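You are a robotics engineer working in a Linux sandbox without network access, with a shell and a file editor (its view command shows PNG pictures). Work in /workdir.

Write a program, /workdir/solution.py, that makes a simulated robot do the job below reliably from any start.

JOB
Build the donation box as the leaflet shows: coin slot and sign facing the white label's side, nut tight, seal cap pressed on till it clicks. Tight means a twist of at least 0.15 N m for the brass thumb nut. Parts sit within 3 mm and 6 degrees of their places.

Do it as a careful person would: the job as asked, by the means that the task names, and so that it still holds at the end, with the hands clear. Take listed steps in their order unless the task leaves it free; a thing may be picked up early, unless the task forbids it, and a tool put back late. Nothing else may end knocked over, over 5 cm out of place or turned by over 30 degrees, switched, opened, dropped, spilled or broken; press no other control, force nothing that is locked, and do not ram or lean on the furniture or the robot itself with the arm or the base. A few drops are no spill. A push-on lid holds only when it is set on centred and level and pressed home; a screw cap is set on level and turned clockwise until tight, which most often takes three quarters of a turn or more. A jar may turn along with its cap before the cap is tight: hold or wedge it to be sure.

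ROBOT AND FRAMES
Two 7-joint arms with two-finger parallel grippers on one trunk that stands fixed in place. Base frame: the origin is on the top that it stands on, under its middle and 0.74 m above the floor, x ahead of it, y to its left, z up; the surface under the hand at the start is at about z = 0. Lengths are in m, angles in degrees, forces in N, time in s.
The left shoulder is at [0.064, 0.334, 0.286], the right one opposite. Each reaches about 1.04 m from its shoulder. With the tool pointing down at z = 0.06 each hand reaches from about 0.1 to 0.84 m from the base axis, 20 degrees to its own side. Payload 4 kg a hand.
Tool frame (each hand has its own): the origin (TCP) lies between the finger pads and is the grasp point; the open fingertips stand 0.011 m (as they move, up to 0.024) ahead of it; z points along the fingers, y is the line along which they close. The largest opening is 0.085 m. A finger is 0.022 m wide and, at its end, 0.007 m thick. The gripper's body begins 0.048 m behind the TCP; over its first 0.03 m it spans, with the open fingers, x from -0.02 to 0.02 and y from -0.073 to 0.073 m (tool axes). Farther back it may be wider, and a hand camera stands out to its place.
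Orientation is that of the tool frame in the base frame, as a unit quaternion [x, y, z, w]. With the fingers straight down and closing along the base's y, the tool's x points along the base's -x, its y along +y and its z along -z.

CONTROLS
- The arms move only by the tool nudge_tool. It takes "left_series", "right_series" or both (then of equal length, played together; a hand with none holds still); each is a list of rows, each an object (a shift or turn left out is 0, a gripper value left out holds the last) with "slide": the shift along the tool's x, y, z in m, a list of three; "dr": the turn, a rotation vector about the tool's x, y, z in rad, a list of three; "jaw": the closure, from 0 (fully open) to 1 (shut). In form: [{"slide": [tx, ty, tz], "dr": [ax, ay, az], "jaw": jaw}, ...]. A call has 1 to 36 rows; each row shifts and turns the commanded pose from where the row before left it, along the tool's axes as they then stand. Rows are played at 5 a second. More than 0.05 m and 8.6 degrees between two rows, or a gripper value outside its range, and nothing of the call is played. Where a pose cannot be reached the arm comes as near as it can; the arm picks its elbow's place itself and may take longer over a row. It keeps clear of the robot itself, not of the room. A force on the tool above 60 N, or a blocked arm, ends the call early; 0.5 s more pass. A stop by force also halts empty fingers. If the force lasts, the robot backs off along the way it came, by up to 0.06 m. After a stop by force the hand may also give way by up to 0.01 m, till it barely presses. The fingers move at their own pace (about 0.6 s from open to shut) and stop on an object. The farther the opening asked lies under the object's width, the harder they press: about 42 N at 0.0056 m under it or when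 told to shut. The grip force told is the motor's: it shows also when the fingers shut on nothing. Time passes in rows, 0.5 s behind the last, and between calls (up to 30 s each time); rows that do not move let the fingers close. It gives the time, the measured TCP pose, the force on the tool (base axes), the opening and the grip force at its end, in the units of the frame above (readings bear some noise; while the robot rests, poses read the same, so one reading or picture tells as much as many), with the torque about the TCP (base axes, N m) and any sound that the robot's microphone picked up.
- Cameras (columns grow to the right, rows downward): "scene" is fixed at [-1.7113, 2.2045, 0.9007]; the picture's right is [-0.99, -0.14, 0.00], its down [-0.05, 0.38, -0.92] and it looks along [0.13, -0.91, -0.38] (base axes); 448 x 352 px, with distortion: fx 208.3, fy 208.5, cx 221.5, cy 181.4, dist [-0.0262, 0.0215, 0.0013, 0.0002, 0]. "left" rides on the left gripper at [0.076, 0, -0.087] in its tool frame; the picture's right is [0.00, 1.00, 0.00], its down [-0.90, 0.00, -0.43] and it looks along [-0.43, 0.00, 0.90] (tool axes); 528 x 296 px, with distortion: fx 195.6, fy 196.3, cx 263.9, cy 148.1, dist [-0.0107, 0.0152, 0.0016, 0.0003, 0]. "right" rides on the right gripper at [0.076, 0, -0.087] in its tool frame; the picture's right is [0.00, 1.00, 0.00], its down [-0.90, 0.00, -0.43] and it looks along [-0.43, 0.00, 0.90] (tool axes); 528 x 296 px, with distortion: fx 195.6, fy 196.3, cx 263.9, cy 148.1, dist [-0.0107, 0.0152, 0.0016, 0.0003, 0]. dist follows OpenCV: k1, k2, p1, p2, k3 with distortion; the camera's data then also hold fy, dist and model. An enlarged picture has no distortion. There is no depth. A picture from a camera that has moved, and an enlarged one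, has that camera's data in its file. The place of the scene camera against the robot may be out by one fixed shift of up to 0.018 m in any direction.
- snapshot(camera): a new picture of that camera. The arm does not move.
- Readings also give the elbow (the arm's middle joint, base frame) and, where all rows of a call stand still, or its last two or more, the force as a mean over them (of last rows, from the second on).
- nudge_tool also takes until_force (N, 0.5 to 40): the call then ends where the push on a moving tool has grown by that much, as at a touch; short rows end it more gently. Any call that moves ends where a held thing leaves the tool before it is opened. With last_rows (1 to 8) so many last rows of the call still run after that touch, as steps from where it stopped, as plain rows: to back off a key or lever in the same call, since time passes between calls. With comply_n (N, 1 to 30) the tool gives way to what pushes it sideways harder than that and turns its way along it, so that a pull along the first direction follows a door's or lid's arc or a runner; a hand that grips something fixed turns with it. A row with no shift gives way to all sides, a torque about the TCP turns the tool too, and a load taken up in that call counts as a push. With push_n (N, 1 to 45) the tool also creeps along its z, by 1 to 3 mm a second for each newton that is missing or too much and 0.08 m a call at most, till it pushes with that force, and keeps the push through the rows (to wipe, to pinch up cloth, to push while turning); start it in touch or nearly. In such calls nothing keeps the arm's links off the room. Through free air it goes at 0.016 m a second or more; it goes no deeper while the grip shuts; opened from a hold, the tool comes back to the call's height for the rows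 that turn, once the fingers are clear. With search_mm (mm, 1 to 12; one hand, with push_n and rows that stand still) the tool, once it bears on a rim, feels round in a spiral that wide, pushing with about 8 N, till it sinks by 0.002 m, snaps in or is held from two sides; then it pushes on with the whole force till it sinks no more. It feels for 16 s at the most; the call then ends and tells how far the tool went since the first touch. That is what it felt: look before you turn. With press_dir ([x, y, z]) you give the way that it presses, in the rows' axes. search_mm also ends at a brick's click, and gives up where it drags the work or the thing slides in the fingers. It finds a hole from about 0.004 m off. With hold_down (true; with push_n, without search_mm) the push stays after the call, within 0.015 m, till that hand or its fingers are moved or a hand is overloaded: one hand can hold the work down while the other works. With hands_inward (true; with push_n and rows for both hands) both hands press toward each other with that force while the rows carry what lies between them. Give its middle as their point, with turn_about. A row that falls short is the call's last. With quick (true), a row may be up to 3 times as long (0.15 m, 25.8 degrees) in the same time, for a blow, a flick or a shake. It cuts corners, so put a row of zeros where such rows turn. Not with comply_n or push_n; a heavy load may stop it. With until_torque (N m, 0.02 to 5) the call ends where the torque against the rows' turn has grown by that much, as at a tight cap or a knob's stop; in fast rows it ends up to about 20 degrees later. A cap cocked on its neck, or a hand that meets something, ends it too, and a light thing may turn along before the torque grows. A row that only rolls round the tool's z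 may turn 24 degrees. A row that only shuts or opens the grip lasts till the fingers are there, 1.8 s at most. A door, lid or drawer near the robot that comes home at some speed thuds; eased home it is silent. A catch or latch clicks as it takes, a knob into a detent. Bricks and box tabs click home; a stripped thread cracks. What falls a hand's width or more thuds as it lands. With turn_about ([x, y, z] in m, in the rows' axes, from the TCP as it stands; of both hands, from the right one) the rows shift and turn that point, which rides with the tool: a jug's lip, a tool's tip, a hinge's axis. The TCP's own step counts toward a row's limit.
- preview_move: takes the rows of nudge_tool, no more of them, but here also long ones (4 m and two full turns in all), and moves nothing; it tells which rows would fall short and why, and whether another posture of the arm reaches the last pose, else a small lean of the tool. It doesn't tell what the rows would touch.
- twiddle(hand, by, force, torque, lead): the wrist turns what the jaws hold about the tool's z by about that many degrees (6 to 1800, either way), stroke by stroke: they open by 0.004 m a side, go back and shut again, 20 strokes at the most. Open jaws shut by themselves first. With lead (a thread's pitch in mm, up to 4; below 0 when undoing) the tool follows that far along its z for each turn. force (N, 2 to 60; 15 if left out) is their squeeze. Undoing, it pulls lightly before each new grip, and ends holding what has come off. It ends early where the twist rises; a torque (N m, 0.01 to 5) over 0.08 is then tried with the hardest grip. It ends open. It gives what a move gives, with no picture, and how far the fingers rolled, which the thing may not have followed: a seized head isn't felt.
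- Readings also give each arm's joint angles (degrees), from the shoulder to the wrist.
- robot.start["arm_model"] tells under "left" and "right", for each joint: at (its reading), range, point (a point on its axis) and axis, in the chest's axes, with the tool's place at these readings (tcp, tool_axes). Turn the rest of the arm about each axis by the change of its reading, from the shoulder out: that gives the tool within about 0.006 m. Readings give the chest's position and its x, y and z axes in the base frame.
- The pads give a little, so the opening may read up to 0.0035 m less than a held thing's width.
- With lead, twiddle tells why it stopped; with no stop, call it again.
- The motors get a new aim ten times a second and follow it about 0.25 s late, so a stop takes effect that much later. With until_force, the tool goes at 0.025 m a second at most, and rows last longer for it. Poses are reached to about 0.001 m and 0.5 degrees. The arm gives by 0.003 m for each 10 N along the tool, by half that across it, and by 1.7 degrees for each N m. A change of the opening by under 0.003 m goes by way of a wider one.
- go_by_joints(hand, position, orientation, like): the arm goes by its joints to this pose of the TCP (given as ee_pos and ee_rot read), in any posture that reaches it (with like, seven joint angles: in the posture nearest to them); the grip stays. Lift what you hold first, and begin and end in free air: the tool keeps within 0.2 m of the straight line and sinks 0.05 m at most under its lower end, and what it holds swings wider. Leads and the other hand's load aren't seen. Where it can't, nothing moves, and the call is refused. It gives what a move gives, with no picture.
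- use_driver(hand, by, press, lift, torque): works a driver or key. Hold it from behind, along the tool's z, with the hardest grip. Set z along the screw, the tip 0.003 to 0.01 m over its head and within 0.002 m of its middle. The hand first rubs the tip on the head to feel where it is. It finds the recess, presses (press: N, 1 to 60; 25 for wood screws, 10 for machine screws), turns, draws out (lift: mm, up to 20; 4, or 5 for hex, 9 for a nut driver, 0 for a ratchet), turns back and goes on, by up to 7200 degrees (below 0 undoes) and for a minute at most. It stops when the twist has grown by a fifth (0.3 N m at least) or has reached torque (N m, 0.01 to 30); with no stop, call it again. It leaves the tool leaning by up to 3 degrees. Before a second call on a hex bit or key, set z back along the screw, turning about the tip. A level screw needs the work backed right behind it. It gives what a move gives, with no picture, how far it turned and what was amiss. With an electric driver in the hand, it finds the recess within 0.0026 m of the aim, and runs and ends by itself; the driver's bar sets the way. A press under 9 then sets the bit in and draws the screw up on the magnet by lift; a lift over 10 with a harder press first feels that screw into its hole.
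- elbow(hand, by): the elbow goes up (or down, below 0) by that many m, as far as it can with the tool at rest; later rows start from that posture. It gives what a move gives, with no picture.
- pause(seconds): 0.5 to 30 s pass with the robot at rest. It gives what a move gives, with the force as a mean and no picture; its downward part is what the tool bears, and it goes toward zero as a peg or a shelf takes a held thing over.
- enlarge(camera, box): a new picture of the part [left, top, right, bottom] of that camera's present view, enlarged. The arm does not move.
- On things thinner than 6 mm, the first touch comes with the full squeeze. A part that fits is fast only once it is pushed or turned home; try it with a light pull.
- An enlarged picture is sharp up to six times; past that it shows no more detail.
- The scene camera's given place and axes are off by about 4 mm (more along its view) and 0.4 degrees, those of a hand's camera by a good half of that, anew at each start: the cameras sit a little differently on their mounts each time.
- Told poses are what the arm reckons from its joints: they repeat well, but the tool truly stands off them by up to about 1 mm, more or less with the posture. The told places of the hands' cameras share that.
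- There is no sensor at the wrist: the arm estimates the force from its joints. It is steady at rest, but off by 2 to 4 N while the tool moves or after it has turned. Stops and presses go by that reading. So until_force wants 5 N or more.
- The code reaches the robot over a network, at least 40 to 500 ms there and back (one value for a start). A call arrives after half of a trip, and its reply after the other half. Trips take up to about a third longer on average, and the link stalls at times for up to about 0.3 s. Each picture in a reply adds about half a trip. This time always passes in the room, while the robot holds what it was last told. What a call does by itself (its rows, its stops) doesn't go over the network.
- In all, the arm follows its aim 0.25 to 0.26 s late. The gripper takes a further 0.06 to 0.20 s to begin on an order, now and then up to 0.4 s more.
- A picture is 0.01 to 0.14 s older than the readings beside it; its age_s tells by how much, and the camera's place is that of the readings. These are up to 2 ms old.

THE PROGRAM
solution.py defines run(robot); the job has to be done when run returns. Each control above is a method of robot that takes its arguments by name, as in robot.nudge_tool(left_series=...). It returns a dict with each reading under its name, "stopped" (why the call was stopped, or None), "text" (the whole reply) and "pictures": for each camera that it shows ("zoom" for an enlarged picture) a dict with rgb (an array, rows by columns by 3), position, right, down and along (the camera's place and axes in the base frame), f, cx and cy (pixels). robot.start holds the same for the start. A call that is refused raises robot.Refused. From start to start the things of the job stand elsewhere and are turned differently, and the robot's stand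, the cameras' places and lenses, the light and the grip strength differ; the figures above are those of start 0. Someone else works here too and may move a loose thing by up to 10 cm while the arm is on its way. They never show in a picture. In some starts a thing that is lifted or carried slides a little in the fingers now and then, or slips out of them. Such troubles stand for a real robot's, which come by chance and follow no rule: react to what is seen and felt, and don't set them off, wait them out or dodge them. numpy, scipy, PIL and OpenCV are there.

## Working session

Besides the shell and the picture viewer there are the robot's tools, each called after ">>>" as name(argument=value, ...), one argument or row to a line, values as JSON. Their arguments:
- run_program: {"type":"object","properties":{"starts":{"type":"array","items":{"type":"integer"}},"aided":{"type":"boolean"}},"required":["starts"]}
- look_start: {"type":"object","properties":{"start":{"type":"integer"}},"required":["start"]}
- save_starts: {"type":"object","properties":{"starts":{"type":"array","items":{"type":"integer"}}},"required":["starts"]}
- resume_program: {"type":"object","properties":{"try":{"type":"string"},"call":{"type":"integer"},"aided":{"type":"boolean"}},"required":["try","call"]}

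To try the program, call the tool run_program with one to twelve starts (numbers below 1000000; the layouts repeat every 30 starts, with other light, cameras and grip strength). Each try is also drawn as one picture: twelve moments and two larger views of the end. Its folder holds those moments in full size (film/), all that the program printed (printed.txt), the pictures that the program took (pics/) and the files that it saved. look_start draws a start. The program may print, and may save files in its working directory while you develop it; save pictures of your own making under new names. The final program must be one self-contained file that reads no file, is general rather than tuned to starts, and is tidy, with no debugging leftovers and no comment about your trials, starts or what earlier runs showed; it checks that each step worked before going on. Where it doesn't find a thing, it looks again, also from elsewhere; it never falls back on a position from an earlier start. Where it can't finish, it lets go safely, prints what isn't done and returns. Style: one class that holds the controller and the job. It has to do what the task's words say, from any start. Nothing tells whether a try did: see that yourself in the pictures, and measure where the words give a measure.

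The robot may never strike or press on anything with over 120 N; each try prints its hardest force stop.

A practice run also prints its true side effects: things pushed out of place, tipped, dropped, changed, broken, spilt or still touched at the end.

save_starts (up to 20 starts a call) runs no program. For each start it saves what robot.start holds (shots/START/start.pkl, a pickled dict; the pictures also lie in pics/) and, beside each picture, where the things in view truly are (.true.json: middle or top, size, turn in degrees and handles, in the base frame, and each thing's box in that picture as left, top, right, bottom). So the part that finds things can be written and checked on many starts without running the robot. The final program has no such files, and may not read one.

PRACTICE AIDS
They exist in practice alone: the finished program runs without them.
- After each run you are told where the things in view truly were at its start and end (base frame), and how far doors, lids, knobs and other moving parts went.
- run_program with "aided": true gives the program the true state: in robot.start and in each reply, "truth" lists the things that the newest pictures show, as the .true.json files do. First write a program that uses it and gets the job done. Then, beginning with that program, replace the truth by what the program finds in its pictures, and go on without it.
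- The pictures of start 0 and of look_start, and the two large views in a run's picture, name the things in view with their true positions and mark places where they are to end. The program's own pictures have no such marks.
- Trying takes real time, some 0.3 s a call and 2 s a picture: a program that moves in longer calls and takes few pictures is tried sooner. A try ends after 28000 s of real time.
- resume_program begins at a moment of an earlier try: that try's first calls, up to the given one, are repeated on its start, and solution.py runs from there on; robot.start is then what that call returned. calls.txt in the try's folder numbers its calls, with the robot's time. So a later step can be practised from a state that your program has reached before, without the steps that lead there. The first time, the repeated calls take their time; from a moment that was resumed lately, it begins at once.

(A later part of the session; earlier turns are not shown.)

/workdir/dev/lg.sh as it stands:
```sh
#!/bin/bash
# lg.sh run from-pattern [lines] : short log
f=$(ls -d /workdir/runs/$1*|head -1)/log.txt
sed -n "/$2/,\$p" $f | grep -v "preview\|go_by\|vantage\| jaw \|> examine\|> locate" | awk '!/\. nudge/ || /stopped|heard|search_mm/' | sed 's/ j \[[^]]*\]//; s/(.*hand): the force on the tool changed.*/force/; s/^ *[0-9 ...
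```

```bash
cd /workdir; cat src/e_find*; sed -n 28,36p src/b_models.py; cat dev/hook.py
```

```text
    # Looking for things

    def survey(self, stations):
        """Looks the table over with the free hands and finds the things whose place is not known."""
        views = []
        self.go_home(*self.free_hands())
        for hand in self.free_hands():
            shots = [self.picture(hand) for x, y, z, yaw, lean in stations
                     if self.travel(hand, shift(x, SIDE[hand] * y, z) @ down(SIDE[hand] * yaw, lean))]
            self.go_home(hand)
            if shots:
                self.balance(hand, [picture for picture, _ in shots])
                views += [self.view(hand, *shot) for shot in shots]
        for name in ("leaflet", "board", "base", "lid", "case", "sign", "nut", "cap"):
            if name == "sign" and "board" in self.loose and "stand" not in self.loose:
                self.find_stand(views)
            if name not in self.placed():
                best = self.search(name, views, self.resting_places(name, (430, -50), 650), MODELS[name].rests)[0]
                if best.good:
                    self.loose[name] = best.pose

    def find_stand(self, views):
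        """Sees at which end of the board the sign stands, and which way it faces."""
        found = []
        for end, face in product(turns((0, 360, 180)), repeat=2):
            stand = self.loose["board"] @ end @ STAND_ON_BOARD
            found.append((self.fit("sign", stand @ face, views, (3, 3, 1), 2), stand))
        sign, stand = max(found, key=lambda item: item[0].score)
        if sign.good:
            self.loose.update(sign=sign.pose, stand=stand)

    def vantages(self, hand, name, earlier):
        """Tool poses from which a hand sees a part, and the cost of each; it is low where the view
        adds much to those from the earlier eyes."""
        model, pose = MODELS[name], self.placed()[name]
        target = apply(pose, [model.middle])[0]
        screens = np.concatenate([self.solids("board", *self.group(name, pose)), self.arm(OTHER[hand])])
        stands = [(140, 0, 410), (220, 0, 410), (300, 0, 410), (300, 0, 330), (380, 0, 400)]
        eyes = np.vstack([*apply(turns((0, 360, 15)), stands) + (*target[:2], 0), *earlier])
        count, insights = len(eyes) - len(earlier), insight(model, pose, eyes, screens)
        merits = 0.8 * np.linalg.slogdet(insights + insights[count:].sum(0) + 0.005 * np.eye(6))[1]
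        for eye, merit in zip(eyes[:count], merits):
            front = -pose[:3, 1] @ unit(eye - target) if model.mark else 0
            merit += 3 * max(front, 0) + min([40] + [angle(eye - target, other - target) for other in earlier]) / 20
            for yaw in range(0, 360, 30):
                x, y, z = unit(target - eye) @ down(yaw)[:3, :3]
                lean = np.degrees(np.arctan2(-x, z)) - 10
                if abs(y) < 0.55 and -35 < lean < 70:
                    tool = frame(eye) @ down(yaw, lean) @ frame(-CAMERA[:3, 3])
                    step = inv(self.aim[hand]) @ tool
                    yield tool, abs(y) + norm(step[:3, 3]) / 500 + norm(turn_of(step)) / 200 - merit

    def take_vantage(self, hands, name, earlier):
        """Brings one of these hands to where it sees a part well, and tells which hand."""
        options = []
        for hand in hands:
            tools, costs = map(np.array, zip(*self.vantages(hand, name, earlier)))
            options += [(cost, hand, tool) for cost, tool in zip(costs + posture(hand, tools)[0], tools)]
        for cost, hand, tool in sorted(options, key=lambda option: option[0]):
            robot = np.concatenate([TRUNK, self.arm(OTHER[hand])])
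            if np.isfinite(cost) and clearance(tool @ gripper(85), robot) > 45 and self.travel(hand, tool):
                return hand
        raise RuntimeError(f"no camera can get a view of the {name}")

    @staticmethod
    def surroundings(name, pose, margin):
        corners = MODELS[name].corners
        return apply(pose, corners + margin * np.sign(corners - MODELS[name].middle))

    def examine(self, name, guess):
        """Looks closely at a part from two sides or more. Gives the views if its pose is then sure."""
        model, views, self.loose[name] = MODELS[name], [], guess
        while len(views) < 5:
            views.append(self.next_view(name, views, self.surroundings(name, self.loose[name], 15)))
            if len(views) < 2:
                continue
            places = self.resting_places(name, apply(self.loose[name], [model.middle])[0], 5 * model.coarse)
            found = self.search(name, views, places, model.rests)
            if not found[0].plain or found[0].edges < model.sure + 0.15:
                found += self.search(name, views, places, self.any_turns(300 if model.round else 2000))
            best = max(found, key=lambda rating: (rating.good, rating.score))
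            if not best.good:
                del self.loose[name]
                return None
            self.loose[name] = best.pose
            rivals = [rating.score for rating in found if max(deviation(model, rating.pose, best.pose)) > 15]
            if best.plain and max(rivals, default=0) < best.score - 0.04 and (not model.mark or best.marks > 0.15):
                break
        self.loose[name] = self.rested(name, self.loose[name])
        return views

    def rested(self, name, pose):
        """A pose raised or lowered by a few mm, so that the part just touches the table or the board."""
        points = apply(pose, MODELS[name].points)
        if "board" in self.loose:
            points[(np.abs(apply(inv(self.loose["board"]), points)[:, :2]) < (277, 107)).all(1), 2] -= BOARD_TOP
        air = points[:, 2].min()
        return shift(z=-air) @ pose if abs(air) < 6 else pose

    def next_view(self, name, views, points):
        hand = self.take_vantage(self.free_hands(), name, [view.pose[:3, 3] for view in views])
        return self.look(hand, points)

    def any_turns(self, count):
        orientations = np.tile(np.eye(4), (count, 1, 1))
        orientations[:, :3, :3] = Rotation.from_quat(self.random.normal(size=(count, 4))).as_matrix()
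        return orientations

    def guesses(self, name):
        """Where a part may be: where it was, then round about there, then anywhere on the table."""
        if name in self.loose:
            self.astray[name] = self.loose[name]
            yield self.loose[name]
        if name in self.astray:
            model, last, views, tried = MODELS[name], self.astray[name][:3, 3], [], []
            self.loose[name] = self.astray[name]
            for _ in range(3):
                views.append(self.next_view(name, views, last + lattice((-170, 170), (-170, 170), [0])))
            del self.loose[name]
            for rating in self.search(name, views, self.resting_places(name, last, 200), model.rests):
                if len(tried) < 2 and all(deviation(model, rating.pose, pose)[0] > 30 for pose in tried):
                    tried.append(rating.pose)
                    yield rating.pose
        for stations in (FIRST_ROUND, SECOND_ROUND):
            self.survey(stations)
            if name in self.loose:
                yield self.loose[name]

    def locate(self, name):
        """Finds a part, and gives the views that show it. If that fails, all counts as it stood."""
        known = dict(self.loose)
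        try:
            for guess in self.guesses(name):
                views = self.examine(name, guess)
                if views:
                    known = self.loose
                    return views
        finally:
            self.loose = known
        raise LookupError(f"the {name} is nowhere to be seen")

    def locate_base(self):
        """Finds the base. Where it stands flat on the board or the table, its height is known."""
        self.locate("base")
        base = self.loose["base"]
        for height in (0, BOARD_TOP):
            if abs(base[2, 3] - height) < 3.4 and angle(base[:3, 2], (0, 0, 1)) < 1.5:
                self.loose["base"] = shift(*base[:2, 3], height) @ upright(base)

    def true_views(self, views):
        """Finds the box as built so far in the views, and gives them back set right by it."""
        guesses = [self.loose["base"] @ spin(z=turn) for turn in (0, -4, 4, -9, 9)]
        box = self.best_fit("base", guesses, views, (3, 3, 0.05), (0.02, 0.02, 1.5))
        if not box.good:
            raise RuntimeError("the box is not where it was")
        self.loose["base"] = box.pose
        return box.views

    def find_in_hand(self, views):
        """Measures how the carried part sits: it can slide between the pads and swing in them."""
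        held, tool = self.held, self.tool(self.held.hand)
        pads = shift(z=fingertip(held.grip.width) - 8)
        guesses = [tool @ pads @ spin(y=swing) @ inv(pads) @ held.pose for swing in (0, -15, 15, -30, 30, -50, 50)]
        part = self.best_fit(held.name, guesses, views, (5, 0.5, 5), (0.7, 5, 0.7), tool, slack=0.5)
        if not part.good:
            raise RuntimeError(f"the {held.name} cannot be made out in the hand")
        held.pose = inv(tool) @ part.pose

    def accept(self, name, views, seat):
        """Takes a part as fitted if the views show it on that seat."""
        model, seat = MODELS[name], inv(self.loose["base"]) @ seat
        views = self.true_views(views)
        base = self.loose["base"]
        part = max((self.fit(name, base @ seat @ shift(z=height), views, 2.5, 2.5, slack=0.3) for height in (0, 7)),
                   key=lambda rating: rating.score)
        distance, turn = deviation(model, part.pose, base @ seat)
        if not part.good or distance > 3.5 or turn > (8 if model.round else 4.5):
            return False
        self.loose.pop(name, None)
        self.built[name] = seat if model.round else inv(base) @ part.pose
        return True

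                  + [(x, x + 2.8, -40.5, 40.5, 0, 110) for x in (-40.5, 37.7)],
                  step=4, clear=True, coarse=8, sure=0.36, rests=turns((0, 90, 9), (90, 180, 9)),
                  twins=shift(z=55) @ turns((0, 360, 90), (180, 360, 90)) @ shift(z=-55),
                  parent="base", seat=(0, 0, 24), stops=(180, 24),
                  grips=grips((0, -39.1, 87), 2.8, 30, (-30,))
                  + grips((0, -39.1, 87), 2.8, 30, (-15, 15, 30), cost=0.5)
                  + [grip for x in (-14, 14)
                     for grip in grips((x, -39.1, 94), 2.8, 30, (-55, -45, 45, 55), cost=1)]),
    "lid": shape([(-43, 43, -43, 43, 7, 13, "yellow"), (-36.1, 36.1, -36.1, 36.1, 0, 7, "yellow"),


# ---- development hook
import pickle, time, traceback, functools
_LOG=open('log.txt','w'); _T={}; _N=[0]; _D=[0]
_KEY=dict(board='board',leaflet='leaflet',base='box base',case='coin case',lid='slot lid',nut='thumb',cap='seal cap',sign='appeal')
def _log(self,*a): print(f"{self.reading.get('clock',0):6.1f} #{_N[0]:<3d}"+' '*_D[0],*a,file=_LOG,flush=True)
def _r(x,n=1): return np.round(np.asarray(x,float),n).tolist()
def _err(name,pose):
    o=[v for n,v in _T.items() if _KEY.get(name,'?') in n]
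    c=apply(pose,[MODELS[name].middle])[0]; tilt=np.degrees(np.arccos(np.clip(pose[2,2],-1,1))); yaw=np.degrees(np.arctan2(pose[1,0],pose[0,0]))
    if not o: return f"at{_r(c)} y{yaw:.1f} t{tilt:.1f}"
    o=o[0]; per=dict(board=180,case=90,nut=1,cap=1).get(name,360)
    return f"at{_r(c,0)} t{tilt:.1f} ERR{_r(c-np.array(o['centre'])*1000)} y{(yaw-o['yaw']+per/2)%per-per/2:.1f} t{tilt-o['tilt']:.1f}"
def _wrap(name,after=None,nest=True):
    f=getattr(DonationBox,name)
    @functools.wraps(f)
    def g(self,*a,**k):
        if after is None: _log(self,'>',name,*[x for x in a if isinstance(x,(str,int,float))])
        _D[0]+=nest
        try: r=f(self,*a,**k)
        except (RuntimeError,LookupError) as e:
            if not hasattr(e,'seen'): e.seen=1; _log(self,'!!',name,e)
            raise
        finally: _D[0]-=nest
        if after: after(self,r,*a,**k)
        return r
    setattr(DonationBox,name,g)
def _call(self,r,name,**k):
    _N[0]+=1
    if r.get('clock',0)>1700: raise SystemError('dev time limit')
    for t in r.get('truth',[]): _T[t['name']]=t
    if name in('snapshot','enlarge'): return
    if name=='preview_move':
        if 'short' in r['text']: _log(self,'preview',r['text'][:200])
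        return
    h=k.get('hand') or ('left' if 'left_series' in k else 'right'); rows=k.get(h+'_series',[])
    extra=[l for l in r['text'].split('\n') if not l.startswith(('left_','right_','chest','clock','head pan','stops so far','left joints','right joints','truth'))]
    opt={a:b for a,b in k.items() if a in('until_force','search_mm','by')}
    if rows and 'jaw' in rows[0]: _log(self,'. jaw',h[0],round(self.gap(h),1),r[h+'_grip_force'],*extra); return
    _log(self,'.',name[:5],h[0],len(rows),opt or '',_r(self.tool(h)[:3,3]),'F',_r(r[h+'_wrist_force'],0),'j',[int(x) for x in r[h+'_joint angles']],*[e[:170] for e in extra])
def _rate(self,r,found,poses,views):
    r.txt=f"e{r.edges:.2f} c{r.colours:.2f} m{r.marks:.2f} s{r.shown:.1f} ={r.score:.2f}"+('' if r.good else ' BAD')
    if not _D[1:]: n=list(poses)[0]; _log(self,'rate','+'.join(poses),r.txt,_err(n,poses[n]))
_search=DonationBox.search
def _s(self,name,views,places,orient,count=6):
    _D.append(1); t=time.process_time()
    try: r=_search(self,name,views,places,orient,count)
    finally: _D.pop()
    _log(self,'search',name,len(views),len(orient),r[0].txt,_err(name,r[0].pose),'|',*[f"{x.score:.2f}({max(deviation(MODELS[name],x.pose,r[0].pose)):.0f})" for x in r[1:]],f"{time.process_time()-t:.0f}s"); return r
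DonationBox.search=_s
def _pic(self,r,hand,points=None):
    if not SAVE: return
    pickle.dump(dict(picture=r[0],screens=r[1],hand=hand,mount=self.mount[hand],white=self.white[hand],placed=self.placed(),truth=dict(_T),tool=self.tool(hand),loose=dict(self.loose),built=dict(self.built),held=self.held,reading={k:v for k,v in self.reading.items() if k!='pictures'}),open(f'v{_N[0]:03d}.pkl','wb'))
SAVE=True
_wrap('call',_call,False); _wrap('rate',_rate,False); _wrap('picture',_pic,False)
for _n in 'survey examine locate pick close_in hand_over put_down line_up insert accept add tighten place_base press_cap regain release finish'.split(): _wrap(_n)
_wrap('take_vantage',lambda self,r,*a:_log(self,'vantage',r,_r((self.tool(r)@CAMERA)[:3,3],0)))
_wrap('approach',lambda self,r,hand,pose,grip:_log(self,'approach',hand,r,'lean',_r(angle((pose@grip.pose)[:3,2],(0,0,-1)),0),'grip',_r(grip.pose[:3,3],0),_r(grip.pose[:3,2],2)))
_wrap('find_in_hand',lambda self,r,*a:_log(self,'in hand',_r((self.held.grip.pose@self.held.pose)[:3,3]),_r(turn_of(self.held.grip.pose@self.held.pose))))
_wrap('measure_work',lambda self,r,*a:_log(self,'off seat',_r(r)))
def _nut(self,r,hand,turn):
    if turn<100: return
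    t=self.call('snapshot',camera=OTHER[hand]).get('truth',[])
    _log(self,'nut',[(x['centre'],x['yaw']) for x in t if 'thumb' in x['name'] or 'box base' in x['name']],'M',self.reading[hand+'_moment'][2])
_wrap('withdraw',lambda self,r,hand,grip: 'nut' in self.built and not self.tight and _nut(self,r,hand,200))
_wrap('lower',lambda self,r,*a:_log(self,'height',_r(self.height_over_seat())))
_run=run
def run(robot):
    try: _run(robot)
    except Exception: print(traceback.format_exc()[-700:]); traceback.print_exc(file=_LOG)
    for n,v in _T.items():
        if any(k in n for k in list(_KEY.values())[2:]): print('TRUE',n,v['centre'],v['yaw'],v['tilt'],v['foot_top_z'],file=_LOG,flush=True)
```

```bash
cd /workdir; cat src/f_job*
```

```text
    # Planning grips

    def best_hold(self, hand, name, poses, hold, grip, lift):
        """Of these poses of a part, the one at which the hand can best grip it or let it go, and
        lift it so far: its cost and the pose. hold is the tool's pose in the part's frame."""
        tools = poses @ hold
        run = np.array([tools @ shift(z=-grip.back * share) for share in (0, 0.5, 1)] + [shift(z=lift) @ tools])
        strain, limbs = posture(hand, run.reshape(-1, 4, 4))
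        costs = strain.reshape(4, -1).max(0) + (angle(tools[:, :3, 2], (0, 0, -1)) / 40) ** 2 + grip.cost
        others, best = self.solids("board", *self.group(name, hold)), (np.inf, None)
        for index in np.argsort(costs):
            if costs[index] >= best[0]:
                break
            opened = (run[:3, index, None] @ gripper(grip.opening)).reshape(-1, 4, 4)
            body = np.concatenate([opened, tools[index] @ gripper(grip.width), limbs[index::len(tools)]])
            room = clearance(body, others, 12)
            cost = costs[index] + (12 - room) / 6
            if cost < best[0] and room > 0.5 and clearance(body, self.ground(), 1) > 0:
                best = cost, poses[index]
        return best

    def seats(self, name):
        """The poses in which a part may end."""
        model = MODELS[name]
        return self.assembly()[model.parent] @ frame(model.seat) @ model.twins[model.twins[:, 2, 2] > 0]

    def seating(self, hand, name, hold, grip):
        return self.best_hold(hand, name, self.seats(name), hold, grip, MODELS[name].stops[0])

    def plan_meeting(self, giver, name, pose, grip):
        """How the other hand can take over a part, held at this pose in the giver's tool frame,
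        so as to fit it: the giver's tool pose, the part's pose in it and the taker's grip."""
        model, taker = MODELS[name], OTHER[giver]
        giving = np.concatenate([gripper(grip.width), gripper(grip.opening), shift(z=-30) @ gripper(grip.opening)])
        places = np.array([frame(place) for place in lattice((300, 380, 460), (-120, 0, 120), (170, 250, 330))])
        tools = (places[:, None] @ self.any_turns(1500)).reshape(-1, 4, 4)
        own = posture(giver, tools)[0] + posture(giver, tools @ shift(z=-grip.back))[0] + tools[:, 2, 3] / 150
        tools, own = tools[np.isfinite(own)], own[np.isfinite(own)]
        things, least, best = np.concatenate([self.ground(), self.solids(name)]), np.inf, None
        for other in model.grips:
            finish = self.seating(taker, name, other.pose, other)[0]
            for twin in pose @ model.twins if np.isfinite(finish) else ():
                run = np.array([twin @ other.pose @ shift(z=-other.back * share) for share in (0, 0.5, 1)])
                taking = np.concatenate([*(run[:, None] @ gripper(other.opening)), run[0] @ gripper(other.width)])
                room = clearance(giving, taking, 6)
                if room < 1.5:
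                    continue
                costs = own + finish + (6 - room) / 2 + sum(posture(taker, tools @ step)[0] for step in run[::2])
                everything = np.concatenate([giving, taking, twin @ model.solids])
                for index in np.argsort(costs)[:200]:
                    if costs[index] < least and clearance(tools[index] @ everything, things, 36) > 35:
                        least, best = costs[index], (tools[index], twin, other)
        return best

    def plan_pick(self, name):
        """Ways to pick a part up, best first: hand, the part's pose as gripped, and grip."""
        model, pose, options = MODELS[name], self.loose[name], []
        if model.round:
            pose = pose @ spin(z=np.degrees(np.arctan2(pose[2, 1], pose[2, 0])))
        for hand, (index, grip) in product(SIDE, enumerate(model.grips)):
            cost, twin = self.best_hold(hand, name, pose @ model.twins, grip.pose, grip, 50)
            if np.isfinite(cost) and clearance(grip.pose @ gripper(grip.opening), self.bulk(name), 1) > 0:
                finish = self.seating(hand, name, grip.pose, grip)[0] if name in ORDER else 0
                cost += min(finish, 30) + 0.4 * self.picks.count((name, hand, index))
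                options.append((cost, np.isfinite(finish), hand, twin, index))
        options.sort(key=lambda option: option[0])
        for last_resort, (_, direct, hand, twin, index) in product((False, True), options):
            grip = model.grips[index]
            if last_resort != bool(direct or self.plan_meeting(hand, name, inv(grip.pose), grip)):
                self.picks.append((name, hand, index))
                yield hand, twin, grip

    # Handling parts

    def approach(self, hand, pose, grip):
        """Opens the hand and brings it to just short of a part, if there is a way."""
        self.jaws(hand, grip.opening)
        return self.travel(hand, pose @ grip.pose @ shift(z=-grip.back))

    def close_in(self, hand, name, pose, grip, spread=(2.5, 2.5, 0.7), swing=0.5):
        """Looks at the part once more, as it may have been moved, then goes in and grips it."""
        part = self.fit(name, pose, [self.look(hand, self.surroundings(name, pose, 10))], spread, swing)
        if not part.good:
            raise RuntimeError(f"the {name} is not where it was")
        self.grasp(hand, name, part.pose @ grip.pose, grip)

    def grasp(self, hand, name, goal, grip):
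        self.settle(hand, goal @ shift(z=10 - grip.back))
        self.move(hand, goal, 10, until_force=8)
        if norm((self.tool(hand) - goal)[:3, 3]) < 3:
            self.jaws(hand, 0)
            if self.gripping(hand, grip):
                return
        self.withdraw(hand, grip)
        raise RuntimeError(f"the fingers did not get hold of the {name}")

    def withdraw(self, hand, grip):
        self.jaws(hand, grip.opening)
        self.aim[hand] = self.tool(hand)
        self.move(hand, self.aim[hand] @ shift(z=-grip.back), 15)

    def pick(self, name):
        for hand, pose, grip in self.plan_pick(name):
            self.go_home(OTHER[hand])
            if self.approach(hand, pose, grip):
                self.close_in(hand, name, pose, grip)
                del self.loose[name]
                self.held = SimpleNamespace(hand=hand, name=name, grip=grip, pose=inv(grip.pose))
                if self.move(hand, shift(z=20) @ self.aim[hand], 10, until_force=25):
                    return
                self.release()
                raise RuntimeError(f"the {name} does not come away")
        self.set_up, self.room = False, self.room + 35
        raise RuntimeError(f"there is no way to grip the {name}")

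    def release(self):
        held, self.loose[self.held.name], self.held = self.held, self.placed()[self.held.name], None
        self.withdraw(held.hand, held.grip)

    def hand_over(self):
        """Passes the carried part to the other hand, which can hold it as it is to be fitted."""
        giver, taker, name = self.held.hand, OTHER[self.held.hand], self.held.name
        self.go_home(taker)
        meeting = self.plan_meeting(giver, name, self.held.pose, self.held.grip)
        if meeting is None:
            raise RuntimeError(f"the {name} cannot be handed over")
        tool, twin, grip = meeting
        twin = inv(self.held.pose) @ twin
        self.go(giver, tool)
        self.find_in_hand([self.look(giver, self.surroundings(name, self.placed()[name], 15))])
        pose = self.placed()[name] @ twin
        if not self.approach(taker, pose, grip):
            raise RuntimeError(f"the {taker} hand cannot get to the {name}")
        self.close_in(taker, name, pose, grip, 2, 1.5)
        old, self.held = self.held, SimpleNamespace(hand=taker, name=name, grip=grip, pose=inv(grip.pose))
        self.withdraw(giver, old.grip)
        self.go_home(giver)

    def workable(self, base):
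        """Whether the base stands level there, within reach of both hands and with room for them."""
        over = frame(base[:3, 3])
        tools = over @ shift(z=280) @ ROUND @ down(0)
        walls = self.solids("board", "stand", "base", *ORDER)
        small = [self.loose[name][:2, 3] for name in ("nut", "cap") if name in self.loose]
        return (base[2, 2] > np.cos(np.radians(1.5))
                and all(np.abs((place - base[:2, 3]) @ base[:2, :2]).max() > self.room for place in small)
                and clearance(over @ boxes((-125, 125, -125, 125, 170, 450)), walls, 1) > 0
                and all(posture(hand, tools)[0].min() < 1.5 for hand in SIDE))

    def free_places(self, name, turned):
        """Poses on the board with room round them for a thing turned like this, best first."""
        model, board = MODELS[name], self.loose.get("board")
        if board is None:
            return []
        height = BOARD_TOP - apply(turned, model.corners)[:, 2].min() * (turned[2, 2] < 0.999)
        others, options = self.solids(name, "board"), []
        for place in apply(board, lattice(range(-270, 271, 15), range(-105, 106, 15), [height])):
            pose = frame(place) @ turned
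            room = clearance(pose @ model.solids, others, 70)
            on_board = (np.abs(apply(inv(board) @ pose, model.corners)[:, :2]) < (274, 104)).all()
            if on_board and room > 15 and (name != "base" or self.workable(pose)):
                options.append((norm(place[:2] - (350, 0)) / 100 - room / 25, pose))
        return [pose for _, pose in sorted(options, key=lambda option: option[0])]

    def put_down(self):
        """Stands the carried part on a free place of the board, upright if the hand can do that."""
        hand, name, hold = self.held.hand, self.held.name, inv(self.held.pose)
        now = frame(turn=turn_of(self.placed()[name]))
        for pose in (pose for turned in (upright(now), now) for pose in self.free_places(name, turned)):
            if (np.isfinite(self.best_hold(hand, name, pose[None], hold, self.held.grip, 30)[0])
                    and self.travel(hand, shift(z=22) @ pose @ hold)):
                break
        self.move(hand, shift(z=-self.placed()[name][2, 3] - 10) @ self.aim[hand], 10, until_force=8)
        self.release()

    def measure_work(self):
        """Measures the box and the carried part with both cameras. Gives the distance or the angle
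        from its seat, whichever is more."""
        name = self.held.name
        self.find_in_hand(self.true_views(self.look_at_work(name, self.placed()[name])))
        pose = self.placed()[name]
        return max(deviation(MODELS[name], pose, self.nearest_seat(name, pose)))

    def line_up(self, height):
        """Brings the carried part to that height straight over its seat."""
        hand, name = self.held.hand, self.held.name
        for _ in range(3):
            self.measure_work()
            seat = self.nearest_seat(name, self.placed()[name])
            if np.isinf(self.best_hold(hand, name, seat[None], inv(self.held.pose), self.held.grip, 0)[0]):
                raise RuntimeError(f"the {name} has slid too far in the fingers")
            miss = inv(self.placed()[name]) @ seat @ shift(z=height)
            self.settle(hand, seat @ shift(z=height) @ inv(self.held.pose))
            if norm(miss[:3, 3]) < 4 and norm(turn_of(miss)) < 4:
                break

    def look_at_work(self, name, pose):
        seat = self.seats(name)[0][:3, 3]
        points = np.vstack([self.surroundings(name, pose, 10), seat + lattice((-48, 48), (-48, 48), (-25, 10))])
        return [self.look(hand, points) for hand in SIDE]

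    def nearest_seat(self, name, pose):
        return min(self.seats(name), key=lambda seat: norm(turn_of(inv(pose) @ seat)))

    def height_over_seat(self):
        name = self.held.name
        return (inv(self.seats(name)[0]) @ self.placed()[name])[2, 3]

    def lower(self, distance, force=8):
        """Moves the carried part along the rod until it meets that force; tells whether it did not."""
        axis, hand = self.loose["base"][:3, 2], self.held.hand
        return self.move(hand, frame(-distance * axis) @ self.aim[hand], 10, until_force=force)

    def insert(self):
        """Brings the carried part over the box and down on to its seat, feeling for it if need be."""
        hand, name, stops = self.held.hand, self.held.name, MODELS[self.held.name].stops
        seat = self.seating(hand, name, inv(self.held.pose), self.held.grip)[1]
        if seat is None:
            raise RuntimeError(f"the {name} cannot be fitted as it is held")
        self.go(hand, seat @ shift(z=stops[0]) @ inv(self.held.pose))
        self.take_vantage([OTHER[hand]], name, [(self.tool(hand) @ CAMERA)[:3, 3]])
        for height, lower in zip(stops, stops[1:]):
            self.line_up(height)
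            self.lower(self.height_over_seat() - lower)
        self.heard = ""
        for attempt in range(4):
            self.line_up(stops[-1])
            self.lower(self.height_over_seat() + 5)
            if attempt and self.height_over_seat() > 3.5:
                way = -self.loose["base"][:3, 2] @ self.aim[hand][:3, :3]
                self.play(hand, [{}] * 5, push_n=10, search_mm=5, press_dir=way.tolist())
                self.lower(self.height_over_seat() + 5)
            if "snap" in self.heard or self.measure_work() < 4:
                return
            self.lower(self.height_over_seat() - stops[-1], 15)
        raise RuntimeError(f"the {name} does not go on to its seat")

    # The job

    def begin(self):
        self.go_home(*SIDE)
        for hand in SIDE:
            self.calibrate(hand)
        self.survey(FIRST_ROUND)
        if not all(name in self.loose for name in ("leaflet", "board", "base", *ORDER)):
            self.survey(SECOND_ROUND)

    def place_base(self):
        """Leaves the base where it is if the box can be built there; else stands it on the board."""
        if not self.held:
            self.locate_base()
            base = self.loose["base"]
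            self.set_up = self.workable(base) or not self.free_places("base", upright(base))
            if self.set_up:
                return
            self.pick("base")
        self.put_down()
        self.locate_base()
        self.set_up = self.workable(self.loose["base"])
        if not self.set_up:
            raise RuntimeError("the base does not stand well")

    def add(self, name):
        """Fits one part, and checks with both cameras that it sits on its seat."""
        if not self.held:
            views = self.locate(name)
            seat = self.nearest_seat(name, self.loose[name])
            if (deviation(MODELS[name], self.loose[name], seat)[0] < 10 and (name != "cap" or self.clicked)
                    and self.accept(name, views, seat)):
                return
            self.pick(name)
        if np.isinf(self.seating(self.held.hand, name, inv(self.held.pose), self.held.grip)[0]):
            self.hand_over()
        self.insert()
        if name == "cap":
            self.press_cap()
        self.release()
        seat = self.nearest_seat(name, self.loose[name])
        if not self.accept(name, self.look_at_work(name, seat), seat):
            raise RuntimeError(f"the {name} does not sit on its seat")

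    def press_cap(self):
        """Presses the cap till it clicks. If no click is heard, a light pull tells whether it is on."""
        for force in (18, 32):
            if "snap" not in self.heard:
                self.lower(15, force)
        if "snap" not in self.heard and self.lower(-15, 6):
            raise RuntimeError("the cap does not click")
        self.clicked = True

    def tighten(self):
        """Turns the nut down the thread until it stands a twist well over what is asked."""
        grip = MODELS["nut"].grips[0]
        holds = shift(z=NUT_TIGHT + 1) @ ROUND @ grip.pose
        strains = {hand: posture(hand, self.loose["base"] @ holds)[0] for hand in SIDE}
        hand, index = min(product(SIDE, range(len(holds))),
                          key=lambda way: strains[way[0]].take(way[1] + np.arange(-4, 5), mode="wrap").max())
        self.jaws(hand, grip.opening)
        self.go(hand, self.loose["base"] @ holds[index] @ shift(z=-grip.back))
        self.take_vantage([OTHER[hand]], "nut", [(self.tool(hand) @ CAMERA)[:3, 3]])
        stops = 0
        for _ in range(8):
            self.true_views(self.look_at_work("nut", self.assembly()["nut"]))
            hold = frame((self.loose["base"] @ holds[0])[:3, 3], turn_of(self.aim[hand]))
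            self.grasp(hand, "nut", hold, grip)
            reply = self.call("twiddle", hand=hand, by=120 if stops else 720, lead=NUT_PITCH, torque=0.2, force=20)
            self.withdraw(hand, grip)
            stops = stops + 1 if "torque asked" in reply["text"] else 0
            if stops == 2:
                break
        seat = self.loose["base"] @ shift(z=NUT_TIGHT)
        self.tight = self.accept("nut", self.look_at_work("nut", seat), seat) and stops == 2
        if not self.tight:
            raise RuntimeError("the nut is not tight")

    def steps_left(self):
        steps = [(f"the {name} is not fitted", name not in self.built, lambda name=name: self.add(name))
                 for name in ORDER]
        steps.insert(3, ("the nut is not tight", not self.tight, self.tighten))
        steps.insert(0, ("the base is not set up", not self.set_up, self.place_base))
        return [(text, step) for text, needed, step in steps if needed]

    def regain(self, in_a_row):
        """Gets back to a known state after something went wrong."""
        self.go_home(*self.free_hands())
        if self.held and in_a_row % 3 == 0:
            self.put_down()
            self.go_home(*SIDE)
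        if self.set_up:
            self.check_box()

    def check_box(self):
        """Makes sure that the box stands where it stood, or else finds it again."""
        views = []
        for _ in range(2):
            views.append(self.next_view("base", views, self.surroundings("base", self.loose["base"], 15)))
        try:
            self.true_views(views)
        except RuntimeError:
            if self.held:
                self.rise(self.held.hand)
            self.locate_base()
            self.set_up = self.workable(self.loose["base"])

    def build(self):
        setbacks = in_a_row = 0
        try:
            self.begin()
            while self.steps_left() and setbacks < 16:
                try:
                    if in_a_row:
                        self.regain(in_a_row)
                    self.go_home(*self.free_hands())
                    self.steps_left()[0][1]()
                    in_a_row = 0
                except RuntimeError as trouble:
                    print(f"Setback: {trouble}.")
                    setbacks, in_a_row = setbacks + 1, in_a_row + 1
        except (LookupError, RuntimeError) as trouble:
            print(f"Stopping: {trouble}.")
        self.finish()

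    def finish(self):
        """Sets down what is still held, takes the hands clear and says how far the job got."""
        for step in (lambda: self.held and self.put_down(), lambda: self.go_home(*self.free_hands())):
            try:
                step()
            except RuntimeError as trouble:
                print(f"While clearing the hands: {trouble}.")
        left = [text for text, _ in self.steps_left()]
        print("Not done: " + "; ".join(left) + "." if left else "The donation box is built.")


def run(robot):
    DonationBox(robot).build()
```

```bash
cd /workdir; cat dev/off.py dev/show.py; cat runs/031_start14/printed.txt; W=200 dev/lg.sh 031_start14 "place_base" 70
```

```text
import os; os.environ['OMP_NUM_THREADS']=os.environ['OPENBLAS_NUM_THREADS']='1'
import pickle,time,sys,glob
src=''.join(open(f).read() for f in sorted(glob.glob('/workdir/src/?_*.py'))); open('/workdir/tmp/final.py','w').write(src)
exec(compile(src,'/workdir/tmp/final.py','exec'))
cv2.setNumThreads(1); np.set_printoptions(suppress=True,precision=2,linewidth=150)
KEY=dict(board='board',leaflet='leaflet',base='box base',case='coin case',lid='slot lid',nut='thumb',cap='seal cap',sign='appeal')
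def T(t,k): return [v for n,v in t.items() if KEY[k] in n][0]
def setpose(J,h,M,gap=85):
    J.reading[h+'_ee_pos']=M[:3,3]/1000; J.reading[h+'_ee_rot']=Rotation.from_matrix(M[:3,:3]).as_quat(); J.reading[h+'_finger_gap']=gap/1000
def home(h): return PARKED[h]
def new():
    r=SimpleNamespace(reading={})
    for h in SIDE: setpose(r,h,home(h))
    return DonationBox(SimpleNamespace(start=r.reading))
def truepose(t,k):
    o=T(t,k); c=np.array(o['centre'])*1000
    if k=='leaflet': return frame((*c[:2],0))@spin(z=o['yaw'])@shift(y=-96.5)@spin(x=60)
    if k=='board': return frame((*c[:2],0))@spin(z=o['yaw'])
    return frame(c)@spin(z=o['yaw'])@spin(x=o['tilt'] if o['tilt']>20 else 0)@frame(-MODELS[k].middle)
def draw(J,v,poses,s=1,im=None,col=(0,0,255)):
    if im is None: im=cv2.resize(v.rgb.clip(0,255).astype(np.uint8)[...,::-1],None,fx=s,fy=s,interpolation=cv2.INTER_CUBIC)
    for a in ((J.edge_samples(poses,v)[1]+0.5)*s-0.5): cv2.circle(im,tuple(np.round(a*16).astype(int)),10,col,-1,cv2.LINE_AA,4)
    return im
def err(k,pose,t):
    o=T(t,k); m=MODELS[k]; c=apply(pose,[m.middle])[0]
    yaw=np.degrees(np.arctan2(pose[1,0],pose[0,0])); per=dict(board=180,case=90,nut=1,cap=1).get(k,360)
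    tilt=np.degrees(np.arccos(np.clip(pose[2,2],-1,1)))
    return np.round(c-np.array(o['centre'])*1000,1),round((yaw-o['yaw']+per/2)%per-per/2,1),round(tilt-o['tilt'],1)
def loadv(f,J=None):
    d=pickle.load(open(f,'rb')); J=J or new(); J.mount[d['hand']]=d['mount']; J.white[d['hand']]=d['white']; J.loose,J.built,J.held,J.reading=d['loose'],d['built'],d['held'],d['reading']
    return J,J.view(d['hand'],d['picture'],d['screens']),d
exec(open('dev/off.py').read())
# show.py run nums... : pictures with the believed poses drawn in
run=glob.glob(f'runs/{sys.argv[1]}*')[0]; ims=[]; plain='-p' in sys.argv
for n in [a for a in sys.argv[2:] if a!='-p']:
    J,v,d=loadv(f'{run}/v{int(n):03d}.pkl'); s=640/v.rgb.shape[1]
    poses={k:p for k,p in d['placed'].items() if k in ORDER+('base',)}
    im=draw(J,v,poses,s) if poses and not plain else cv2.resize(v.rgb.clip(0,255).astype(np.uint8)[...,::-1],None,fx=s,fy=s,interpolation=cv2.INTER_CUBIC)
    cv2.putText(im,n+d['hand'][0],(3,14),0,0.5,(0,255,255),2); ims.append(cv2.resize(im,(640,360)))
if len(ims)%2 and len(ims)>1: ims.append(ims[0]*0)
cv2.imwrite('tmp/m.png',np.vstack([np.hstack(ims[i:i+2]) for i in range(0,len(ims),2)]))
Setback: the base has left the fingers.
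Stopping: the base is nowhere to be seen.
Not done: the base is not set up; the case is not fitted; the lid is not fitted; the nut is not fitted; the nut is not tight; the cap is not fitted; the sign is not fitted.
#44 > place_base
#50 search base 2 36 e0.68 c0.98 m0.18 s2.0 =1.22 at[171,-98,91] t3.3 ERR[-0.3,0.1,-2.2] y0.4 t0.3 | 1.16(90) 1.15(180) 0.97(90) 0.76(42) 0.76(132) 2s
#50 > pick base
#55 approach left True lean 3.0 grip [0,0,150] [-0,-0,-1]
#55 > close_in left base
#56 rate base e0.82 c0.98 m0.00 s1.0 =1.31 at[170,-101,93] t3.3 ERR[-1.2,-2.6,0.1] y0.7 t0.3
#60 > put_down
#62 . nudge l 13 [334.7,-133,205.6] F [1,0,-0] stopped in row 12 (left hand): the held thing left the tool; the commanded pose is now the measured one
#63 !! put_down the base has left the fingers
#63 > regain 1
#66 > place_base
#75 search base 3 36 e0.69 c0.94 m0.44 s2.5 =1.29 at[204,-164,92] t4.6 ERR[-1.3,0.5,-1.1] y0.5 t-0.4 | 1.14(180) 1.14(90) 0.94(90) 0.75(139) 0.75(132) 3s
#81 search base 2 36 e0.69 c0.96 m0.39 s1.8 =1.29 at[206,-164,93] t4.7 ERR[0.5,-0.3,-0.3] y0.2 t-0.3 | 1.16(90) 1.15(180) 1.04(90) 0.73(139) 0.70(49) 2s
#81 > survey
#121 search base 12 36 e0.69 c0.94 m0.39 s9.0 =1.28 at[204,-164,92] t4.4 ERR[-0.7,0.2,-0.8] y0.6 t-0.6 | 1.16(90) 1.00(180) 0.97(90) 0.77(38) 0.76(128) 7s
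#121 > survey
#153 search base 10 36 e0.69 c0.97 m0.36 s4.5 =1.29 at[206,-165,94] t4.6 ERR[1,-0.8,1.5] y0.4 t-0.4 | 1.17(90) 1.01(180) 0.94(90) 0.81(131) 0.79(38) 4s
#153 !! locate the base is nowhere to be seen
#153 > finish
TRUE donation box base [0.205,-0.164,0.093] 8.0 5 [0,0.187]
TRUE clear coin case [0.355,0.042,0.062] -84.0 0 [0.007,0.117]
TRUE coin slot lid [0.212,-0.29,0.019] -45.0 7 [-0.001,0.039]
TRUE appeal sign [0.385,-0.29,0.055] -90.0 0 [0.007,0.103]
TRUE brass thumb nut [0.171,0.087,0.013] -107.0 180 [0,0.026]
TRUE red seal cap [0.214,0.175,0.012] -137.0 27 [-0.002,0.025]
```

```bash
cd /workdir; cat runs/031_start24/printed.txt; W=200 dev/lg.sh 031_start24 "add sign" 70
```

```text
Setback: the base is not where it was.
Setback: the sign has left the fingers.
Setback: there is no way to grip the sign.
Setback: there is no way to grip the sign.
Setback: there is no way to grip the sign.
Setback: there is no way to grip the sign.
Setback: there is no way to grip the sign.
Setback: there is no way to grip the sign.
 if not self.follow(hand, path):
           ~~~~~~~~~~~^^^^^^^^^^^^
  File "solution.py", line 468, in follow
    stopped = self.play(hand, self.rows(hand, poses), **options)
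  File "solution.py", line 448, in play
    stopped = self.call("nudge_tool", **{f"{hand}_series": rows[:36]}, **options)["stopped"]
              ~~~~~~~~~^^^^^^^^^^^^^^^^^^^^^^^^^^^^^^^^^^^^^^^^^^^^^^^^^^^^^^^^^^
  File "solution.py", line 1499, in g
    if after: after(self,r,*a,**k)
              ~~~~~^^^^^^^^^^^^^^^
  File "solution.py", line 1504, in _call
    if r.get('clock',0)>1700: raise SystemError('dev time limit')
                              ^^^^^^^^^^^^^^^^^^^^^^^^^^^^^^^^^^^
SystemError: dev time limit

#336 > add sign
#343 search sign 2 108 e0.68 c0.89 m0.37 s1.8 =1.24 at[384,-241,55] t0.3 ERR[-1,-0.9,0.3] y0.0 t0.3 | 1.18(180) 0.83(172) 0.70(132) 0.70(143) 0.63(143) 1s
#343 > pick sign
#347 approach right True lean 0.0 grip [0,0,96] [0,-0,-1]
#347 > close_in right sign
#348 rate sign e0.91 c0.70 m0.00 s1.0 =1.26 at[385,-241,55] t0.2 ERR[-0.1,-0.5,0.1] y-0.0 t0.2
#354 > insert
#356 . nudge r 29 [340.8,-155.9,256.6] F [-1,-1,-3] heard: thud stopped in row 14 (right hand): the held thing left the tool; the commanded pose is now the measured one
#357 !! insert the sign has left the fingers
#357 > regain 1
#366 rate base+case+lid+nut+cap e0.59 c0.92 m0.42 s1.2 =1.18 at[321,-71,97] t0.0 ERR[-0.2,0.7,0.7] y-0.5 t0.0
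#368 > add sign
#377 search sign 3 108 e0.51 c1.00 m0.00 s2.1 =1.01 at[492,-7,2] t89.3 ERR[184.7,119.3,-48.8] y-160.3 t-0.7 | 0.83(72) 0.80(344) 0.79(359) 0.78(140) 0.76(188) 6s
#383 search sign 2 108 e0.46 c1.00 m0.00 s1.4 =0.96 at[493,-9,3] t93.9 ERR[185.7,116.6,-48] y-160.3 t3.9 | 0.85(180) 0.81(180) 0.78(90) 0.75(90) 0.72(90) 1s
#383 search sign 2 2000 e0.51 c1.00 m0.00 s1.6 =1.01 at[490,19,9] t87.5 ERR[183.2,144.8,-42] y-159.9 t-2.5 | 0.96(30) 0.90(122) 0.84(180) 0.84(41) 0.82(63) 4s
#387 search sign 3 108 e0.45 c1.00 m0.00 s1.6 =0.95 at[492,-5,2] t88.3 ERR[185.5,121.4,-49.3] y-160.2 t-1.7 | 0.94(48) 0.86(180) 0.83(180) 0.75(90) 0.74(90) 1s
#387 search sign 3 2000 e0.49 c1.00 m0.00 s2.3 =0.98 at[491,27,8] t89.3 ERR[183.6,153.3,-42.6] y-159.9 t-0.7 | 0.96(36) 0.86(180) 0.82(180) 0.70(172) 0.64(101) 6s
#390 search sign 4 108 e0.45 c1.00 m0.00 s2.4 =0.95 at[492,44,4] t90.7 ERR[185.3,169.6,-46.6] y-160.1 t0.7 | 0.95(49) 0.84(180) 0.82(180) 0.74(90) 0.73(90) 2s
#390 search sign 4 2000 e0.48 c1.00 m0.00 s2.5 =0.98 at[491,10,6] t89.5 ERR[184.4,135.6,-44.7] y-160.1 t-0.5 | 0.97(42) 0.72(129) 0.80(31) 0.79(179) 0.66(96) 7s
#393 search sign 5 108 e0.43 c1.00 m0.00 s2.8 =0.93 at[493,44,3] t89.8 ERR[185.6,169.6,-48] y-160.1 t-0.2 | 0.93(49) 0.84(180) 0.74(90) 0.73(90) 0.71(90) 2s
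#393 search sign 5 2000 e0.45 c1.00 m0.00 s2.9 =0.94 at[492,3,6] t90.7 ERR[184.7,128.8,-45] y-160.1 t0.7 | 0.93(40) 0.89(109) 0.84(180) 0.78(180) 0.77(28) 10s
#393 > pick sign
#393 !! pick there is no way to grip the sign
#393 > regain 2
#397 > place_base
#403 search base 2 36 e0.58 c0.92 m0.43 s1.2 =1.17 at[321,-71,96] t0.1 ERR[-0.3,1,0.4] y-0.6 t0.1 | 0.87(180) 0.70(90) 0.68(90) 0.59(31) 0.22(54) 4s
#403 search base 2 2000 e0.58 c0.92 m0.43 s1.2 =1.17 at[321,-71,97] t0.1 ERR[-0.4,1.1,0.7] y-0.6 t0.1 | 0.59(80) 0.37(112) 0.37(173) 0.34(124) 0.32(86) 6s
#405 > add sign
#411 search sign 2 108 e0.48 c1.00 m0.00 s1.2 =0.98 at[493,33,4] t97.4 ERR[185.5,159.3,-46.9] y-160.1 t7.4 | 0.96(37) 0.85(180) 0.82(180) 0.76(90) 0.74(92) 1s
#411 search sign 2 2000 e0.47 c1.00 m0.00 s1.5 =0.97 at[492,2,6] t96.5 ERR[185.2,128.1,-45.1] y-160.1 t6.5 | 0.90(102) 0.87(33) 0.86(180) 0.84(179) 0.83(40) 4s
#415 search sign 3 108 e0.45 c1.00 m0.00 s1.8 =0.95 at[493,49,5] t95.3 ERR[185.9,174.8,-46.2] y-160.2 t5.3 | 0.92(45) 0.82(180) 0.82(180) 0.72(92) 0.71(90) 1s
#415 search sign 3 2000 e0.47 c1.00 m0.00 s2.3 =0.97 at[491,8,9] t90.8 ERR[184.4,134.1,-42.3] y-160.4 t0.8 | 0.96(36) 0.84(23) 0.77(37) 0.74(39) 0.72(175) 5s
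#418 search sign 4 108 e0.43 c1.00 m0.00 s2.6 =0.93 at[492,-3,1] t86.5 ERR[185.4,123.2,-50.3] y-160.1 t-3.5 | 0.93(43) 0.81(180) 0.75(90) 0.72(90) 0.56(180) 2s
#418 search sign 4 2000 e0.46 c1.00 m0.00 s2.9 =0.96 at[490,42,7] t88.7 ERR[183.3,167.7,-43.7] y-159.9 t-1.3 | 0.92(45) 0.85(34) 0.84(180) 0.80(64) 0.73(57) 7s
#422 search sign 5 108 e0.42 c1.00 m0.00 s2.8 =0.92 at[493,13,1] t89.2 ERR[186.2,138.6,-49.8] y-160.2 t-0.8 | 0.91(38) 0.81(180) 0.81(180) 0.62(80) 0.58(180) 2s
#422 search sign 5 2000 e0.44 c1.00 m0.00 s3.3 =0.94 at[491,10,7] t89.6 ERR[184.2,136.3,-44.4] y-160.0 t-0.4 | 0.91(44) 0.84(180) 0.77(41) 0.77(30) 0.73(174) 6s
#422 > pick sign
#422 !! pick there is no way to grip the sign
#422 > regain 1
#426 > place_base
#432 search base 2 36 e0.58 c0.92 m0.42 s1.2 =1.17 at[321,-71,96] t0.1 ERR[-0.2,0.7,0.4] y-0.5 t0.1 | 0.86(180) 0.70(90) 0.69(90) 0.61(31) 0.24(55) 2s
#432 search base 2 2000 e0.44 c0.87 m0.29 s1.2 =0.96 at[319,-71,97] t1.8 ERR[-1.6,1.5,1.3] y-0.2 t1.8 | 0.52(90) 0.51(63) 0.50(87) 0.38(119) 0.37(104) 4s
#434 > add sign
#441 search sign 2 108 e0.45 c1.00 m0.00 s1.2 =0.95 at[493,42,3] t93.3 ERR[185.5,168.2,-47.5] y-160.1 t3.3 | 0.94(50) 0.84(180) 0.84(180) 0.76(90) 0.73(90) 1s
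#441 search sign 2 2000 e0.45 c1.00 m0.00 s1.2 =0.95 at[492,42,5] t92.9 ERR[185.3,168.2,-46.4] y-160.1 t2.9 | 0.94(38) 0.82(34) 0.76(66) 0.76(58) 0.69(174) 5s
#444 search sign 3 108 e0.49 c1.00 m0.00 s1.7 =0.98 at[492,65,4] t94.3 ERR[185.2,190.8,-47.3] y-160.1 t4.3 | 0.97(55) 0.83(180) 0.82(180) 0.76(90) 0.74(90) 1s
#444 search sign 3 2000 e0.48 c1.00 m0.00 s2.0 =0.97 at[492,10,5] t92.0 ERR[184.5,136.3,-45.9] y-160.0 t2.0 | 0.97(55) 0.85(34) 0.84(180) 0.84(180) 0.82(80) 5s
#447 search sign 4 108 e0.44 c1.00 m0.00 s2.2 =0.93 at[492,45,3] t92.6 ERR[184.7,170.8,-47.9] y-159.9 t2.6 | 0.93(43) 0.83(180) 0.82(180) 0.72(90) 0.72(90) 1s
#447 search sign 4 2000 e0.43 c1.00 m0.00 s2.0 =0.93 at[492,88,6] t94.5 ERR[184.5,213.9,-45.1] y-159.8 t4.5 | 0.93(43) 0.83(63) 0.83(180) 0.83(180) 0.79(65) 5s
#450 search sign 5 108 e0.44 c1.00 m0.00 s2.9 =0.94 at[492,13,4] t92.9 ERR[184.7,139.1,-46.5] y-160.0 t2.9 | 0.93(40) 0.81(180) 0.81(180) 0.73(90) 0.72(90) 3s
#450 search sign 5 2000 e0.44 c1.00 m0.00 s3.1 =0.94 at[491,15,6] t91.0 ERR[184.3,141.1,-45.1] y-160.0 t1.0 | 0.92(38) 0.83(52) 0.83(180) 0.82(180) 0.76(37) 9s
#450 > pick sign
#450 !! pick there is no way to grip the sign
#450 > regain 1
#454 > place_base
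#460 search base 2 36 e0.58 c0.93 m0.44 s1.2 =1.17 at[321,-71,96] t0.1 ERR[-0.3,0.9,0.5] y-0.5 t0.1 | 0.86(180) 0.71(90) 0.68(90) 0.67(32) 0.24(57) 4s
#460 search base 2 2000 e0.47 c0.72 m-0.41 s1.2 =0.71 at[321,-71,97] t0.1 ERR[-0.4,0.8,0.8] y-90.7 t0.1 | 0.68(180) 0.62(121) 0.44(88) 0.41(174) 0.35(161) 6s
#462 > add sign
#469 search sign 2 108 e0.44 c1.00 m0.00 s1.2 =0.94 at[492,9,4] t91.8 ERR[185.4,135.2,-47.5] y-159.8 t1.8 | 0.93(40) 0.83(180) 0.83(180) 0.70(91) 0.67(92) 1s
#469 search sign 2 2000 e0.48 c0.97 m0.00 s1.9 =0.97 at[472,40,47] t98.9 ERR[165.3,166.4,-4.4] y-50.3 t8.9 | 0.93(112) 0.88(113) 0.85(162) 0.74(86) 0.72(86) 7s
#472 search sign 3 108 e0.43 c1.00 m0.00 s1.5 =0.93 at[492,56,4] t91.0 ERR[184.5,181.6,-46.9] y-160.0 t1.0 | 0.91(46) 0.84(180) 0.83(180) 0.66(85) 0.63(180) 1s
#472 search sign 3 2000 e0.43 c1.00 m0.00 s1.5 =0.92 at[491,56,5] t90.8 ERR[184.5,181.7,-46.1] y-159.9 t0.8 | 0.92(46) 0.84(180) 0.83(180) 0.60(97) 0.60(124) 5s
#475 search sign 4 108 e0.45 c1.00 m0.00 s2.1 =0.95 at[491,61,5] t93.3 ERR[184.5,187,-45.6] y-160.0 t3.3 | 0.93(35) 0.85(180) 0.84(180) 0.71(90) 0.65(180) 2s
#475 search sign 4 2000 e0.44 c1.00 m0.00 s2.2 =0.94 at[491,56,6] t93.2 ERR[184.4,182.2,-45] y-159.9 t3.2 | 0.85(113) 0.81(38) 0.75(36) 0.69(175) 0.67(106) 8s
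#478 search sign 5 108 e0.46 c1.00 m0.00 s2.6 =0.96 at[492,79,5] t91.4 ERR[184.5,205.2,-46.4] y-160.0 t1.4 | 0.94(34) 0.87(180) 0.86(180) 0.73(90) 0.72(90) 2s
#478 search sign 5 2000 e0.47 c1.00 m0.00 s2.7 =0.97 at[491,57,6] t90.7 ERR[184.4,182.7,-45] y-160.0 t0.7 | 0.81(33) 0.81(178) 0.80(35) 0.73(46) 0.70(180) 9s
#478 > pick sign
#478 !! pick there is no way to grip the sign
#478 > regain 1
#482 > place_base
```

```bash
cd /workdir; ls runs/031_start24/*.pkl | sed -n '/v36[89]\|v37\|v38/p' | xargs -n1 basename | tr '\n' ' '; python3 dev/show.py 031_start24 $(ls runs/031_start24/v37[0-7].pkl runs/031_start24/v380.pkl 2>/dev/null | sed 's/.*v//; s/.pkl//' | head -4) -p
```

```text
v371.pkl v374.pkl v377.pkl v380.pkl v383.pkl v387.pkl 
```

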